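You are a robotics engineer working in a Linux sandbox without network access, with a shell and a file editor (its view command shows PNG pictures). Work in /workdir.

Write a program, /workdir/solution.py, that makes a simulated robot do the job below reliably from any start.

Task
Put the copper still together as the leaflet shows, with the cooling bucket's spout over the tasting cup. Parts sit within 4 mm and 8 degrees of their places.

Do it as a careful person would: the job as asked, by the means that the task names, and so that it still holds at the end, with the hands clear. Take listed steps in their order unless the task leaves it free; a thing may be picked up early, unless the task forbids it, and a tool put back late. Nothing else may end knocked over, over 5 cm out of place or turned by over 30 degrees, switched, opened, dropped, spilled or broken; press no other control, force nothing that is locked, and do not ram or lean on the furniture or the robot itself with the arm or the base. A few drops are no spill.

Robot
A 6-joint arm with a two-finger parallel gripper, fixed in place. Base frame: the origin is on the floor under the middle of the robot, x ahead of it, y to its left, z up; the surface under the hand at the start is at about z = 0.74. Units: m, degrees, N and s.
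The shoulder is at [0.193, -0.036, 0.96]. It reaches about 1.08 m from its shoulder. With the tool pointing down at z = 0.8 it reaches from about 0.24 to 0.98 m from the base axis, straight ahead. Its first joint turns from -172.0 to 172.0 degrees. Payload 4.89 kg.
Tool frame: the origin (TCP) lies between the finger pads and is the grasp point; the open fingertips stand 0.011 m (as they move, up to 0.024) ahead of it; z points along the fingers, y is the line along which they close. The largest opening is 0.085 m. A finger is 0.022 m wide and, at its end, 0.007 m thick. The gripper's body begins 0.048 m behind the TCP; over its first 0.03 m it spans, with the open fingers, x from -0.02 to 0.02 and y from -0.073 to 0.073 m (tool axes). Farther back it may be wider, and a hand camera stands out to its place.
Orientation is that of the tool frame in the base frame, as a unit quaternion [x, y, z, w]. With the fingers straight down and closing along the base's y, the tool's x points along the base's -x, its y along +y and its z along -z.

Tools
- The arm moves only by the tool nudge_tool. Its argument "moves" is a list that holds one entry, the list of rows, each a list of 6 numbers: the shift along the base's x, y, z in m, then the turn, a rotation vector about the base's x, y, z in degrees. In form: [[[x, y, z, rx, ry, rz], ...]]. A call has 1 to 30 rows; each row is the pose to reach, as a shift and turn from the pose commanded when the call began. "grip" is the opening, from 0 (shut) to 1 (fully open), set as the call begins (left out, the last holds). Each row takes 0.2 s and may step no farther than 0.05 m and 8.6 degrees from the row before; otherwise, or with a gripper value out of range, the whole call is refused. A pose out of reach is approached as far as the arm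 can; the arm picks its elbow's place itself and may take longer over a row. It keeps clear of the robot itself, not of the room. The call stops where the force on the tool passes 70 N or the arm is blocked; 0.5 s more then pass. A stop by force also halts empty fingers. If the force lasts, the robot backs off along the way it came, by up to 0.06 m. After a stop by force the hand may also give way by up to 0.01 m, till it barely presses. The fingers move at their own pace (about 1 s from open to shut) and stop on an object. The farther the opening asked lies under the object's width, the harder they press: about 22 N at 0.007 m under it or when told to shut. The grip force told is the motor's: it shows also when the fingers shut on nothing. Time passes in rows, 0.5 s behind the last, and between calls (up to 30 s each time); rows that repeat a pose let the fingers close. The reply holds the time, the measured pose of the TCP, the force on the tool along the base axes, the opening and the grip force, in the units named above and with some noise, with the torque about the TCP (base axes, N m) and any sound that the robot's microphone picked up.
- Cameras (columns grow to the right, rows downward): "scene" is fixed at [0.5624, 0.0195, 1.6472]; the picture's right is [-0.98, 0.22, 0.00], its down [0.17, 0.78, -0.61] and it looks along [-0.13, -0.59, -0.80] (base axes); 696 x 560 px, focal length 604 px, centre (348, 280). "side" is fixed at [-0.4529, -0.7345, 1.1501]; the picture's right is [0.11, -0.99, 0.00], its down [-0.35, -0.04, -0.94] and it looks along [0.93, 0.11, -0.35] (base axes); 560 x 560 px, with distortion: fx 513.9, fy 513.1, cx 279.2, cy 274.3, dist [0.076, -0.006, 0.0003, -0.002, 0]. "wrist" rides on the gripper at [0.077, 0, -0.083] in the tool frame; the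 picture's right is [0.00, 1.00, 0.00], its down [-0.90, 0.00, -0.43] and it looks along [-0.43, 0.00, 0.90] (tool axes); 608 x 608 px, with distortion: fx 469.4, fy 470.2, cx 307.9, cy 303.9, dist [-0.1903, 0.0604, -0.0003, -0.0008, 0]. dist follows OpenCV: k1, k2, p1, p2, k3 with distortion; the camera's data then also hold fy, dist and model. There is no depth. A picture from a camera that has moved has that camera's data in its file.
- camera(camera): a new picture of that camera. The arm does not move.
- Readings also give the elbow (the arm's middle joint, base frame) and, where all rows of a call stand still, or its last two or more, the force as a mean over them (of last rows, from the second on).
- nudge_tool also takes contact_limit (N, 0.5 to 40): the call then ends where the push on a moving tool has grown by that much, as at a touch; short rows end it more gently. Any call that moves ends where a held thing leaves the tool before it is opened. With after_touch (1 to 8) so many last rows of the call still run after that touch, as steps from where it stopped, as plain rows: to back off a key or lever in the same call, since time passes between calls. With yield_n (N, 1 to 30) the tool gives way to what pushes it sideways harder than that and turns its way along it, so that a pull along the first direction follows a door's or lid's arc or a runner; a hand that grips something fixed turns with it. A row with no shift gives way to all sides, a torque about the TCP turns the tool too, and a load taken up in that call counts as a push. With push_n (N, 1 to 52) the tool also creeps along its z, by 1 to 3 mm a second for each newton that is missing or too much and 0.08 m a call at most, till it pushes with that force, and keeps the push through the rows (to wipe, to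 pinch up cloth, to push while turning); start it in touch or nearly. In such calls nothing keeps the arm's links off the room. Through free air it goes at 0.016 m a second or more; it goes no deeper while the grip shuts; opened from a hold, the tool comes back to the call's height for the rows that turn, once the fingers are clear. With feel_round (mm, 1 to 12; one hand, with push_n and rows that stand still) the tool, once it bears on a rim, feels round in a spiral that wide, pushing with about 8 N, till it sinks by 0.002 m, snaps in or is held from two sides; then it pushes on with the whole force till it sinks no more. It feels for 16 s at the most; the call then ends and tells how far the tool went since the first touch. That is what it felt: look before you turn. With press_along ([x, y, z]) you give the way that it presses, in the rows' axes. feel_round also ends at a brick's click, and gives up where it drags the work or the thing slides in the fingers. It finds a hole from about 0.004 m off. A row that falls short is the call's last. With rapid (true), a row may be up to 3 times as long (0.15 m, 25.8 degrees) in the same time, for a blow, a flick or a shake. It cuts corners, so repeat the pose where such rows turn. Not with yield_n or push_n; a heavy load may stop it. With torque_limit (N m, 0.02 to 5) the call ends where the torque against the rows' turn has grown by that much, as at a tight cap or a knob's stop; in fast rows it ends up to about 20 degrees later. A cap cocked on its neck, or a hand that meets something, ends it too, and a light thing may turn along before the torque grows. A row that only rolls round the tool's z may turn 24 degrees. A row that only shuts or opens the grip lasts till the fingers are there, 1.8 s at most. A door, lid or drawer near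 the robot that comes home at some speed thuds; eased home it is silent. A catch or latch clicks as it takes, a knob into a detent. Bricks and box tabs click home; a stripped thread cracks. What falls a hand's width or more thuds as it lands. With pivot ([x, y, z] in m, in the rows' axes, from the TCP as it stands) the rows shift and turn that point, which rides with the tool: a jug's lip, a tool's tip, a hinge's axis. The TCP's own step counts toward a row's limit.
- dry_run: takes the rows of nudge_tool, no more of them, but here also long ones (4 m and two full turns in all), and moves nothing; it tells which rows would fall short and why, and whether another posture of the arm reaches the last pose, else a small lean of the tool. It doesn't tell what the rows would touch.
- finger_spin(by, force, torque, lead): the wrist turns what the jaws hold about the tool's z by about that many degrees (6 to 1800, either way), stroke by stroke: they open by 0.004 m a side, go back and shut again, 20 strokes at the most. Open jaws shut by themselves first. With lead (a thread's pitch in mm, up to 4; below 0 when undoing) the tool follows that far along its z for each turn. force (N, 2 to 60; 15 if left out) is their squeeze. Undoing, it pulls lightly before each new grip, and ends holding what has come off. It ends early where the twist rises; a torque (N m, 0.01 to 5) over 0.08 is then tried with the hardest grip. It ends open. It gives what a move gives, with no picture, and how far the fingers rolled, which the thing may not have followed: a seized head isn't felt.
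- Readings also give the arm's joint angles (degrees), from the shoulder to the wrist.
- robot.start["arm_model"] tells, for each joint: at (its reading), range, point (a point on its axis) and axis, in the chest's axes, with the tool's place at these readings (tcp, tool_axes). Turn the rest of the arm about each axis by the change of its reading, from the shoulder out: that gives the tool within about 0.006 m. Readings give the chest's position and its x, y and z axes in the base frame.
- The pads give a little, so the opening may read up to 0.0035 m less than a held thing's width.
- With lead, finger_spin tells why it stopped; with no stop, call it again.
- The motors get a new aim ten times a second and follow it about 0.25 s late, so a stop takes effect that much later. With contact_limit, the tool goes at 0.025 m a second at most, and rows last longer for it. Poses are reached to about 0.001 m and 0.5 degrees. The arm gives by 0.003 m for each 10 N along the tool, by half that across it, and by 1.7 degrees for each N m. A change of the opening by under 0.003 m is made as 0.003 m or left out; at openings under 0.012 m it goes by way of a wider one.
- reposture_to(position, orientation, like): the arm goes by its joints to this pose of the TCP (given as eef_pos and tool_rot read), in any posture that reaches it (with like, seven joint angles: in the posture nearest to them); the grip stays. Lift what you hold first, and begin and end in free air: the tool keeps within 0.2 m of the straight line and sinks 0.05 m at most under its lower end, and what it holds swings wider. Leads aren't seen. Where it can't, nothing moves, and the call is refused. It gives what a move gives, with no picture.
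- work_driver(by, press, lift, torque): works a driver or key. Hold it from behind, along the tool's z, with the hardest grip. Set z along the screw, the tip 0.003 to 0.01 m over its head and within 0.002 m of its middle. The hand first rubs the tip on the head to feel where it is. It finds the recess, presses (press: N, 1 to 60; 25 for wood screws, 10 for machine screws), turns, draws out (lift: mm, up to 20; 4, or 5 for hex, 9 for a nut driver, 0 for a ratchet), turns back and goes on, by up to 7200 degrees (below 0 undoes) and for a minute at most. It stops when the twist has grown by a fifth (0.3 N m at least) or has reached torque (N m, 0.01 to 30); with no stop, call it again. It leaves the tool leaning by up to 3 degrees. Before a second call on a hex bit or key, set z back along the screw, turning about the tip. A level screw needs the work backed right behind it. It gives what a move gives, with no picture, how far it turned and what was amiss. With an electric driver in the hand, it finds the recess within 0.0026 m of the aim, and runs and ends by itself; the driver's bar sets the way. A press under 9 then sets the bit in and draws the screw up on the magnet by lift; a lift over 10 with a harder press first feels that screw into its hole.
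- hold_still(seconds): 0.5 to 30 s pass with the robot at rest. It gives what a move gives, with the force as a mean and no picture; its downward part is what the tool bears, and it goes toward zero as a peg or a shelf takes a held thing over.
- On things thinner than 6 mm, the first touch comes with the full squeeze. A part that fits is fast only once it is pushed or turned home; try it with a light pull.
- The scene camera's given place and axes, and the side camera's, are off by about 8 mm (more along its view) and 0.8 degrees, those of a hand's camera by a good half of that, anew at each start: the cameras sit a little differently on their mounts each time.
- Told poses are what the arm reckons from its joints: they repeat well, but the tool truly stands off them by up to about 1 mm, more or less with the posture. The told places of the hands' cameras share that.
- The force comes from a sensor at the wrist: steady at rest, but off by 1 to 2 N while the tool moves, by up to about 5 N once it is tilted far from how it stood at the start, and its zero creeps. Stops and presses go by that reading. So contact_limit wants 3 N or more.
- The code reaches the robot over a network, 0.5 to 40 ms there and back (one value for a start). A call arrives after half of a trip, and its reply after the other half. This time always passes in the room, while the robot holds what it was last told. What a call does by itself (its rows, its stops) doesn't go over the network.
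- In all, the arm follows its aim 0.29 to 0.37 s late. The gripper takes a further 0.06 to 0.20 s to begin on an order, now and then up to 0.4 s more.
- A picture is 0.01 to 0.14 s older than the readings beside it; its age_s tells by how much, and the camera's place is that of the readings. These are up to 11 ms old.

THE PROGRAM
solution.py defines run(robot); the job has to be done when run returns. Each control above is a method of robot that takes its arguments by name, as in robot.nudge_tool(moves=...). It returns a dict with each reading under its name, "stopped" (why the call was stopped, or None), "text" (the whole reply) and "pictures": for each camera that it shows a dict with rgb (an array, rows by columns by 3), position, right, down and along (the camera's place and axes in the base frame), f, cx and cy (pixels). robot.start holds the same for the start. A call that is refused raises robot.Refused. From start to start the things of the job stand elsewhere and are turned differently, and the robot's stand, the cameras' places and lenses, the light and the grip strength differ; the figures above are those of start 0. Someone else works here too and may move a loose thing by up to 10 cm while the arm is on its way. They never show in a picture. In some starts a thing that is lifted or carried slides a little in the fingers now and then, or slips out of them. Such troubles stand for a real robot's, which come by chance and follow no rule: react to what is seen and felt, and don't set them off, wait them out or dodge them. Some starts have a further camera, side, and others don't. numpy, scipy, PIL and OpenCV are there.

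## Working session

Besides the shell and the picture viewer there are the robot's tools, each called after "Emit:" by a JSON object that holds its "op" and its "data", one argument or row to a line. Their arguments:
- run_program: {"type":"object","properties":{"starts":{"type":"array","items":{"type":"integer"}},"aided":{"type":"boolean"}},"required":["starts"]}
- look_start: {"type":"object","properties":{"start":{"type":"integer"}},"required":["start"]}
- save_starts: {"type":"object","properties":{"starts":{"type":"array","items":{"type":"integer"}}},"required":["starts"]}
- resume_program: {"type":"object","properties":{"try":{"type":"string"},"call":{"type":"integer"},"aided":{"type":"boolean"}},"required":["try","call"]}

Start 0 reads:
time: 0.0
eef_pos: [0.0755, -0.4662, 1.0348]
tool_rot: [0.0, 1.0, -0.001, 0.0]
contact_force: [0.0, 0.0, 0.0]
moment: [0.0, 0.0, 0.0]
finger_gap: 0.0853
finger_force: 0.1
joint angles: [-104.8, -4.1, 0.0, 110.0, 106.0, 89.9, -104.9]
elbow: [0.0751, 0.028, 1.3842]
chest position: [-0.0001, 0.0001, 0.9599]
chest axes: [[1.0, 0.0004, 0.0], [-0.0004, 1.0, 0.0], [0.0, 0.0, 1.0]]
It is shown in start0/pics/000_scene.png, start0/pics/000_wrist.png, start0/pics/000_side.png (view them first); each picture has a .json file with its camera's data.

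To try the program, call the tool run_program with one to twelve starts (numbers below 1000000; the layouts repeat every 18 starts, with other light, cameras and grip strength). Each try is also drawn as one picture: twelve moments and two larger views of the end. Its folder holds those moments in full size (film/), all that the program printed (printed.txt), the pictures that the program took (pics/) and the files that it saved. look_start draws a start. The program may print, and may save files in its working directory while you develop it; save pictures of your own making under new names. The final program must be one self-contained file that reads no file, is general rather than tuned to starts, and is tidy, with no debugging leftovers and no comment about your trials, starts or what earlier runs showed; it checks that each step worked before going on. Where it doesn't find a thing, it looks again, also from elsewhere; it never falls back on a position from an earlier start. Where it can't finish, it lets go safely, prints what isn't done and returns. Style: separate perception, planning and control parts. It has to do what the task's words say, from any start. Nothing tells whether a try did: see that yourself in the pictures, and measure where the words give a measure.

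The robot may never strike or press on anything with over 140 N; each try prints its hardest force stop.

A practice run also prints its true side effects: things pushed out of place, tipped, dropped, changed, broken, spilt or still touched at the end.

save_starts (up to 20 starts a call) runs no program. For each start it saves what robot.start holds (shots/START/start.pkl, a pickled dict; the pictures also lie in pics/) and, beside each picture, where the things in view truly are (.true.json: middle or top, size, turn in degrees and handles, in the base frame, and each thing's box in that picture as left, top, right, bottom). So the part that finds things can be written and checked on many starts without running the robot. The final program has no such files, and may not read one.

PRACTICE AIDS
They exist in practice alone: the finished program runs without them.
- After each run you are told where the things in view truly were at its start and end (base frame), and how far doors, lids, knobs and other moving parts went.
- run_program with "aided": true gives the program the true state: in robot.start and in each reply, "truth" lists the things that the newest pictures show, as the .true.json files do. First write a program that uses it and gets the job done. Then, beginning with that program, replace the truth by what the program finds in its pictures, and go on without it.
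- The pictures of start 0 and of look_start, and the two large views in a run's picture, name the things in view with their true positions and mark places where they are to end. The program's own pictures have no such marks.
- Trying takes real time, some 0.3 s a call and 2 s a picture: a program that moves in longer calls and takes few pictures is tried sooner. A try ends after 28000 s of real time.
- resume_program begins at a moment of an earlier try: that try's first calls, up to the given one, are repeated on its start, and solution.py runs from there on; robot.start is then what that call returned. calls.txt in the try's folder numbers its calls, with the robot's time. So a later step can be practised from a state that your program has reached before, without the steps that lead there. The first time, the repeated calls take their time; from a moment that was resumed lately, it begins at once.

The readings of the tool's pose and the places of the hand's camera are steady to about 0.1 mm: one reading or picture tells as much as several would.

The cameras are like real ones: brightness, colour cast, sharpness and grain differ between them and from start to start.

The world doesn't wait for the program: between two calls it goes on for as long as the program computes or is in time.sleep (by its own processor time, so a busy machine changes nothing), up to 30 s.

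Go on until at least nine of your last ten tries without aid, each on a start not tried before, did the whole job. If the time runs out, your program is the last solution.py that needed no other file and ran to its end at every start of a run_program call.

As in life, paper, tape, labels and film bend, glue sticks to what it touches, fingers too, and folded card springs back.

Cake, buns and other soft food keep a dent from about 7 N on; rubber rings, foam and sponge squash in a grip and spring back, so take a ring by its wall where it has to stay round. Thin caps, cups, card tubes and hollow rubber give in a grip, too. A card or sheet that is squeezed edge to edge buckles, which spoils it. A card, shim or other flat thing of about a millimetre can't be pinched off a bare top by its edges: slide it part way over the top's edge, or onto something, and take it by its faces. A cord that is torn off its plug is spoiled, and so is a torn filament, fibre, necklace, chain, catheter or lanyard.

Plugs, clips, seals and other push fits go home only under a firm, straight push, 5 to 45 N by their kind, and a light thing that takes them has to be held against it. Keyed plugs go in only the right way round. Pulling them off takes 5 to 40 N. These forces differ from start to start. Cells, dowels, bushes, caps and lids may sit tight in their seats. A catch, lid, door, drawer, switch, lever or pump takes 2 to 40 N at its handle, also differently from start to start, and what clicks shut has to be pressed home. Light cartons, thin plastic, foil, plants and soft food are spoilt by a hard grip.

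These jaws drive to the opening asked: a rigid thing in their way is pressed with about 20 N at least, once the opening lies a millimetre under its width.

```bash
cd /workdir; ls -laR . | head -50; cat start0/pics/*.json; nproc; free -g; python -V; pip list 2>/dev/null
```

```text
.:
total 16
drwxr-xr-x  4 agent agent 4096 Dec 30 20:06 .
drwxr-xr-x 22 root  root  4096 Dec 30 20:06 ..
drwxr-xr-x  2 agent agent 4096 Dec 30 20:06 pics
drwxr-xr-x  3 agent agent 4096 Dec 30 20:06 start0

./pics:
total 8
drwxr-xr-x 2 agent agent 4096 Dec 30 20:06 .
drwxr-xr-x 4 agent agent 4096 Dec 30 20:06 ..

./start0:
total 12
drwxr-xr-x 3 agent agent 4096 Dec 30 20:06 .
drwxr-xr-x 4 agent agent 4096 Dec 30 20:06 ..
drwxr-xr-x 2 agent agent 4096 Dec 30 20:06 pics

./start0/pics:
total 1476
drwxr-xr-x 2 agent agent   4096 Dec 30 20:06 .
drwxr-xr-x 3 agent agent   4096 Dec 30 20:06 ..
-rw-r--r-- 1 agent agent    198 Jan  1  1970 000_scene.json
-rw-r--r-- 1 agent agent 562292 Jan  1  1970 000_scene.png
-rw-r--r-- 1 agent agent    273 Jan  1  1970 000_side.json
-rw-r--r-- 1 agent agent 485807 Jan  1  1970 000_side.png
-rw-r--r-- 1 agent agent    277 Jan  1  1970 000_wrist.json
-rw-r--r-- 1 agent agent 437287 Jan  1  1970 000_wrist.png
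{"position": [0.5624, 0.0195, 1.6472], "right": [-0.9765, 0.2155, 0.0], "down": [0.1716, 0.7775, -0.6051], "along": [-0.1304, -0.5908, -0.7962], "f": 604.3, "cx": 348.0, "cy": 280.0, "age_s": 0.032}{"position": [-0.4529, -0.7345, 1.1501], "right": [0.1143, -0.9934, 0.0], "down": [-0.3481, -0.04, -0.9366], "along": [0.9305, 0.107, -0.3504], "f": 513.9, "cx": 279.2, "cy": 274.3, "fy": 513.1, "dist": [0.076, -0.006, 0.0003, -0.002, 0], "model": "radial", "age_s": 0.048}{"position": [-0.0014, -0.466, 1.1182], "right": [-0.0012, 1.0, -0.0018], "down": [0.9029, 0.0018, 0.4298], "along": [0.4298, -0.0011, -0.9029], "f": 469.4, "cx": 307.9, "cy": 303.9, "fy": 470.2, "dist": [-0.1903, 0.0604, -0.0003, -0.0008, 0], "model": "radial", "age_s": 0.03}2
               total        used        free      shared  buff/cache   available
Mem:               3           0           3           0           0           3
Swap:              0           0           0
Python 3.13.15
```

View /workdir/start0/pics/000_scene.png

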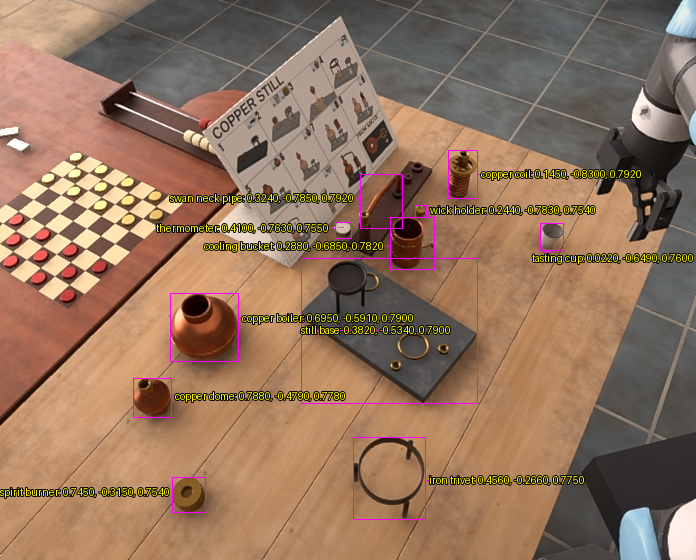

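View /workdir/start0/pics/000_wrist.png

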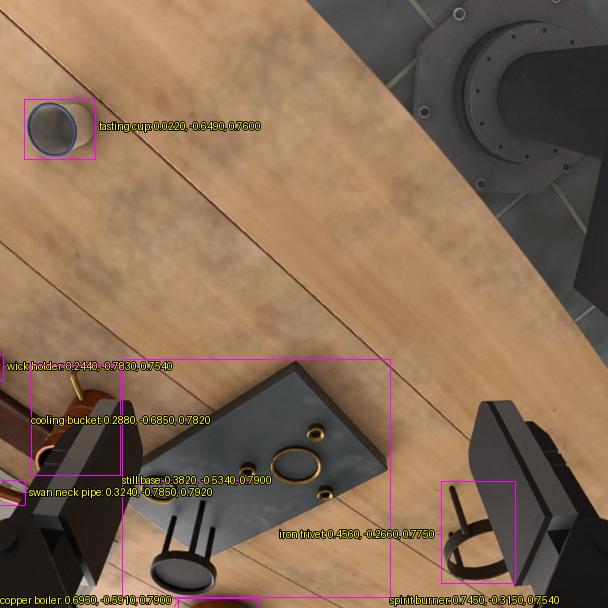

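View /workdir/start0/pics/000_side.png

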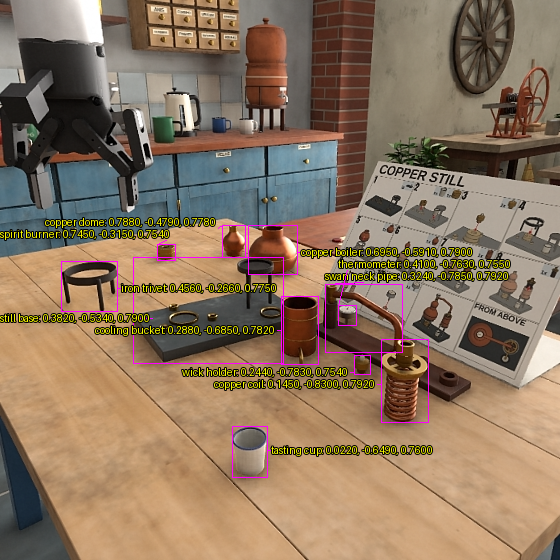

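Emit:
{"op": "save_starts", "data": {
  "starts": [0,1,2,3,4,5,6,7,8,9,10,11,12,13,14,15,16,17]
}}

```text
shots/0: start.pkl, pics/000_scene.true.json, pics/000_wrist.true.json, pics/000_side.true.json
shots/1: start.pkl, pics/000_scene.true.json, pics/000_wrist.true.json, pics/000_side.true.json
shots/2: start.pkl, pics/000_scene.true.json, pics/000_wrist.true.json, pics/000_side.true.json
shots/3: start.pkl, pics/000_scene.true.json, pics/000_wrist.true.json, pics/000_side.true.json
shots/4: start.pkl, pics/000_scene.true.json, pics/000_wrist.true.json, pics/000_side.true.json
shots/5: start.pkl, pics/000_scene.true.json, pics/000_wrist.true.json, pics/000_side.true.json
shots/6: start.pkl, pics/000_scene.true.json, pics/000_wrist.true.json, pics/000_side.true.json
shots/7: start.pkl, pics/000_scene.true.json, pics/000_wrist.true.json, pics/000_side.true.json
shots/8: start.pkl, pics/000_scene.true.json, pics/000_wrist.true.json, pics/000_side.true.json
shots/9: start.pkl, pics/000_scene.true.json, pics/000_wrist.true.json, pics/000_side.true.json
shots/10: start.pkl, pics/000_scene.true.json, pics/000_wrist.true.json, pics/000_side.true.json
shots/11: start.pkl, pics/000_scene.true.json, pics/000_wrist.true.json, pics/000_side.true.json
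shots/12: start.pkl, pics/000_scene.true.json, pics/000_wrist.true.json, pics/000_side.true.json
shots/13: start.pkl, pics/000_scene.true.json, pics/000_wrist.true.json, pics/000_side.true.json
shots/14: start.pkl, pics/000_scene.true.json, pics/000_wrist.true.json, pics/000_side.true.json
shots/15: start.pkl, pics/000_scene.true.json, pics/000_wrist.true.json, pics/000_side.true.json
shots/16: start.pkl, pics/000_scene.true.json, pics/000_wrist.true.json, pics/000_side.true.json
shots/17: start.pkl, pics/000_scene.true.json, pics/000_wrist.true.json, pics/000_side.true.json
```

Emit:
{"op": "look_start", "data": {
  "start": 1
}}

```text
time: 0.0
eef_pos: [0.0452, -0.5055, 1.1058]
tool_rot: [-0.001, 1.0, 0.0, -0.001]
contact_force: [0.0, 0.0, 0.0]
moment: [0.0, 0.0, 0.0]
finger_gap: 0.0853
finger_force: 0.1
joint angles: [-107.0, -0.3, 0.0, 95.8, 95.5, 90.1, -107.0]
elbow: [0.0669, 0.0, 1.385]
chest position: [-0.0002, 0.0001, 0.96]
chest axes: [[1.0, 0.0004, 0.0], [-0.0004, 1.0, 0.0], [0.0, 0.0, 1.0]]
pictures: runs/002_start1/pics/000_scene.png, runs/002_start1/pics/000_wrist.png, runs/002_start1/pics/000_side.png
```

```bash
cd /workdir; ls shots/0 shots/0/pics; cat shots/0/pics/000_scene.true.json; echo; python -c "
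import pickle
s=pickle.load(open('shots/0/start.pkl','rb'))
for k,v in s.items():
    if k=='pictures':
        for c,p in v.items(): print(c,{a:(b if a!='rgb' else b.shape) for a,b in p.items()})
    else: print(k,v)
"; python -c "
import numpy,scipy,cv2,PIL;print(numpy.__version__,scipy.__version__,cv2.__version__,PIL.__version__)"; python -c "import importlib.metadata as m; print([d.name for d in m.distributions()])"; which gcc g++ cc
```

```text
shots/0:
pics
start.pkl

shots/0/pics:
000_scene.json
000_scene.png
000_scene.true.json
000_side.json
000_side.png
000_side.true.json
000_wrist.json
000_wrist.png
000_wrist.true.json
{"time_s": 0.0, "things": [{"name": "still base", "centre": [0.382, -0.534, 0.79], "size": [0.27, 0.16, 0.1], "yaw": -53.0, "tilt": 0, "foot_top_z": [0.74, 0.84], "box": [301, 258, 477, 403]}, {"name": "spirit burner", "centre": [0.745, -0.315, 0.754], "size": [0.043, 0.043, 0.028], "yaw": 110.0, "tilt": 0, "foot_top_z": [0.74, 0.768], "box": [172, 477, 205, 512]}, {"name": "wick holder", "centre": [0.244, -0.783, 0.754], "size": [0.022, 0.022, 0.029], "yaw": 125.0, "tilt": 0, "foot_top_z": [0.74, 0.769], "box": [415, 205, 426, 217]}, {"name": "tasting cup", "centre": [0.022, -0.649, 0.76], "size": [0.038, 0.038, 0.04], "yaw": 105.0, "tilt": 0, "foot_top_z": [0.74, 0.78], "box": [540, 223, 563, 250]}, {"name": "iron trivet", "centre": [0.456, -0.266, 0.775], "size": [0.095, 0.102, 0.07], "yaw": -110.0, "tilt": 0, "foot_top_z": [0.74, 0.81], "box": [353, 437, 425, 519]}, {"name": "copper boiler", "centre": [0.695, -0.591, 0.79], "size": [0.116, 0.116, 0.1], "yaw": -160.0, "tilt": 0, "foot_top_z": [0.74, 0.84], "box": [170, 293, 238, 361]}, {"name": "copper dome", "centre": [0.788, -0.479, 0.778], "size": [0.058, 0.058, 0.076], "yaw": 105.0, "tilt":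 0, "foot_top_z": [0.74, 0.816], "box": [133, 378, 171, 417]}, {"name": "cooling bucket", "centre": [0.288, -0.685, 0.782], "size": [0.058, 0.09, 0.085], "yaw": -81.0, "tilt": 0, "foot_top_z": [0.74, 0.825], "box": [390, 217, 434, 269]}, {"name": "copper coil", "centre": [0.145, -0.83, 0.792], "size": [0.058, 0.058, 0.105], "yaw": -53.0, "tilt": 0, "foot_top_z": [0.74, 0.845], "box": [448, 150, 477, 198]}, {"name": "swan neck pipe", "centre": [0.324, -0.785, 0.792], "size": [0.162, 0.018, 0.081], "yaw": -133.0, "tilt": 0, "foot_top_z": [0.752, 0.833], "box": [360, 174, 402, 228]}, {"name": "thermometer", "centre": [0.41, -0.763, 0.755], "size": [0.032, 0.032, 0.03], "yaw": 153.0, "tilt": 0, "foot_top_z": [0.74, 0.77], "box": [335, 222, 351, 238]}]}
stopped None
text time: 0.0
eef_pos: [0.0755, -0.4662, 1.0348]
tool_rot: [0.0, 1.0, -0.001, 0.0]
contact_force: [0.0, 0.0, 0.0]
moment: [0.0, 0.0, 0.0]
finger_gap: 0.0853
finger_force: 0.1
joint angles: [-104.8, -4.1, 0.0, 110.0, 106.0, 89.9, -104.9]
elbow: [0.0751, 0.028, 1.3842]
chest position: [-0.0001, 0.0001, 0.9599]
chest axes: [[1.0, 0.0004, 0.0], [-0.0004, 1.0, 0.0], [0.0, 0.0, 1.0]]
time 0.0
eef_pos [0.0755, -0.4662, 1.0348]
tool_rot [0.0, 1.0, -0.001, 0.0]
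contact_force [0.0, 0.0, 0.0]
moment [0.0, 0.0, 0.0]
finger_gap 0.0853
finger_force 0.1
joint angles [-104.8, -4.1, 0.0, 110.0, 106.0, 89.9, -104.9]
elbow [0.0751, 0.028, 1.3842]
chest position [-0.0001, 0.0001, 0.9599]
chest axes [[1.0, 0.0004, 0.0], [-0.0004, 1.0, 0.0], [0.0, 0.0, 1.0]]
scene {'position': array([0.5624, 0.0195, 1.6472]), 'right': array([-0.9765,  0.2155,  0.    ]), 'down': array([ 0.1716,  0.7775, -0.6051]), 'along': array([-0.1304, -0.5908, -0.7962]), 'f': 604.3, 'cx': 348.0, 'cy': 280.0, 'age_s': 0.032, 'rgb': (560, 696, 3)}
wrist {'position': array([-0.0014, -0.466 ,  1.1182]), 'right': array([-0.0012,  1.    , -0.0018]), 'down': array([0.9029, 0.0018, 0.4298]), 'along': array([ 0.4298, -0.0011, -0.9029]), 'f': 469.4, 'cx': 307.9, 'cy': 303.9, 'fy': 470.2, 'dist': array([-0.1903,  0.0604, -0.0003, -0.0008,  0.    ]), 'model': 'radial', 'age_s': 0.03, 'rgb': (608, 608, 3)}
side {'position': array([-0.4529, -0.7345,  1.1501]), 'right': array([ 0.1143, -0.9934,  0.    ]), 'down': array([-0.3481, -0.04  , -0.9366]), 'along': array([ 0.9305,  0.107 , -0.3504]), 'f': 513.9, 'cx': 279.2, 'cy': 274.3, 'fy': 513.1, 'dist': array([ 0.076 , -0.006 ,  0.0003, -0.002 ,  0.    ]), 'model': 'radial', 'age_s': 0.048, 'rgb': (560, 560, 3)}
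arm_model {'at': [-104.83, -4.13, 0.0, 110.03, 106.02, 89.93, -104.86], 'range': [[-170.0, 170.0], [-95.0, 112.0], [0.0, 0.0], [2.0, 164.0], [-66.0, 273.0], [-170.0, 170.0], [-175.0, 175.0]], 'point': [[0.06, 0.0, 0.0], [0.1934, -0.0353, 0.0], [0.1934, -0.0353, 0.0], [0.0746, 0.0278, 0.4239], [-0.0219, -0.3366, 0.3165], [0.1009, -0.3691, 0.3165], [0.0753, -0.4661, 0.2167]], 'axis': [[0.0, 0.0, 1.0], [0.9667, -0.256, 0.0], [0.0, 0.0, 0.0], [0.9667, -0.256, 0.0], [-0.9667, 0.256, 0.0], [0.256, 0.9667, -0.0021], [0.0007, -0.0024, -1.0]], 'slides': [False, False, False, False, False, False, False], 'tcp': [0.0754, -0.4664, 0.0747], 'tool_axes': [[-1.0, -0.0004, -0.0007], [-0.0004, 1.0, -0.0024], [0.0007, -0.0024, -1.0]]}
2.3.5 1.16.1 4.12.0 12.3.0
['opencv-python-headless', 'PyOpenGL', 'scipy', 'pillow', 'fsspec', 'numpy', 'absl-py', 'glfw', 'mujoco', 'etils', 'typing_extensions', 'importlib_resources', 'zipp']which: no gcc in (/usr/local/sbin:/usr/local/bin:/usr/sbin:/usr/bin:/sbin:/bin)
which: no g++ in (/usr/local/sbin:/usr/local/bin:/usr/sbin:/usr/bin:/sbin:/bin)
which: no cc in (/usr/local/sbin:/usr/local/bin:/usr/sbin:/usr/bin:/sbin:/bin)
```

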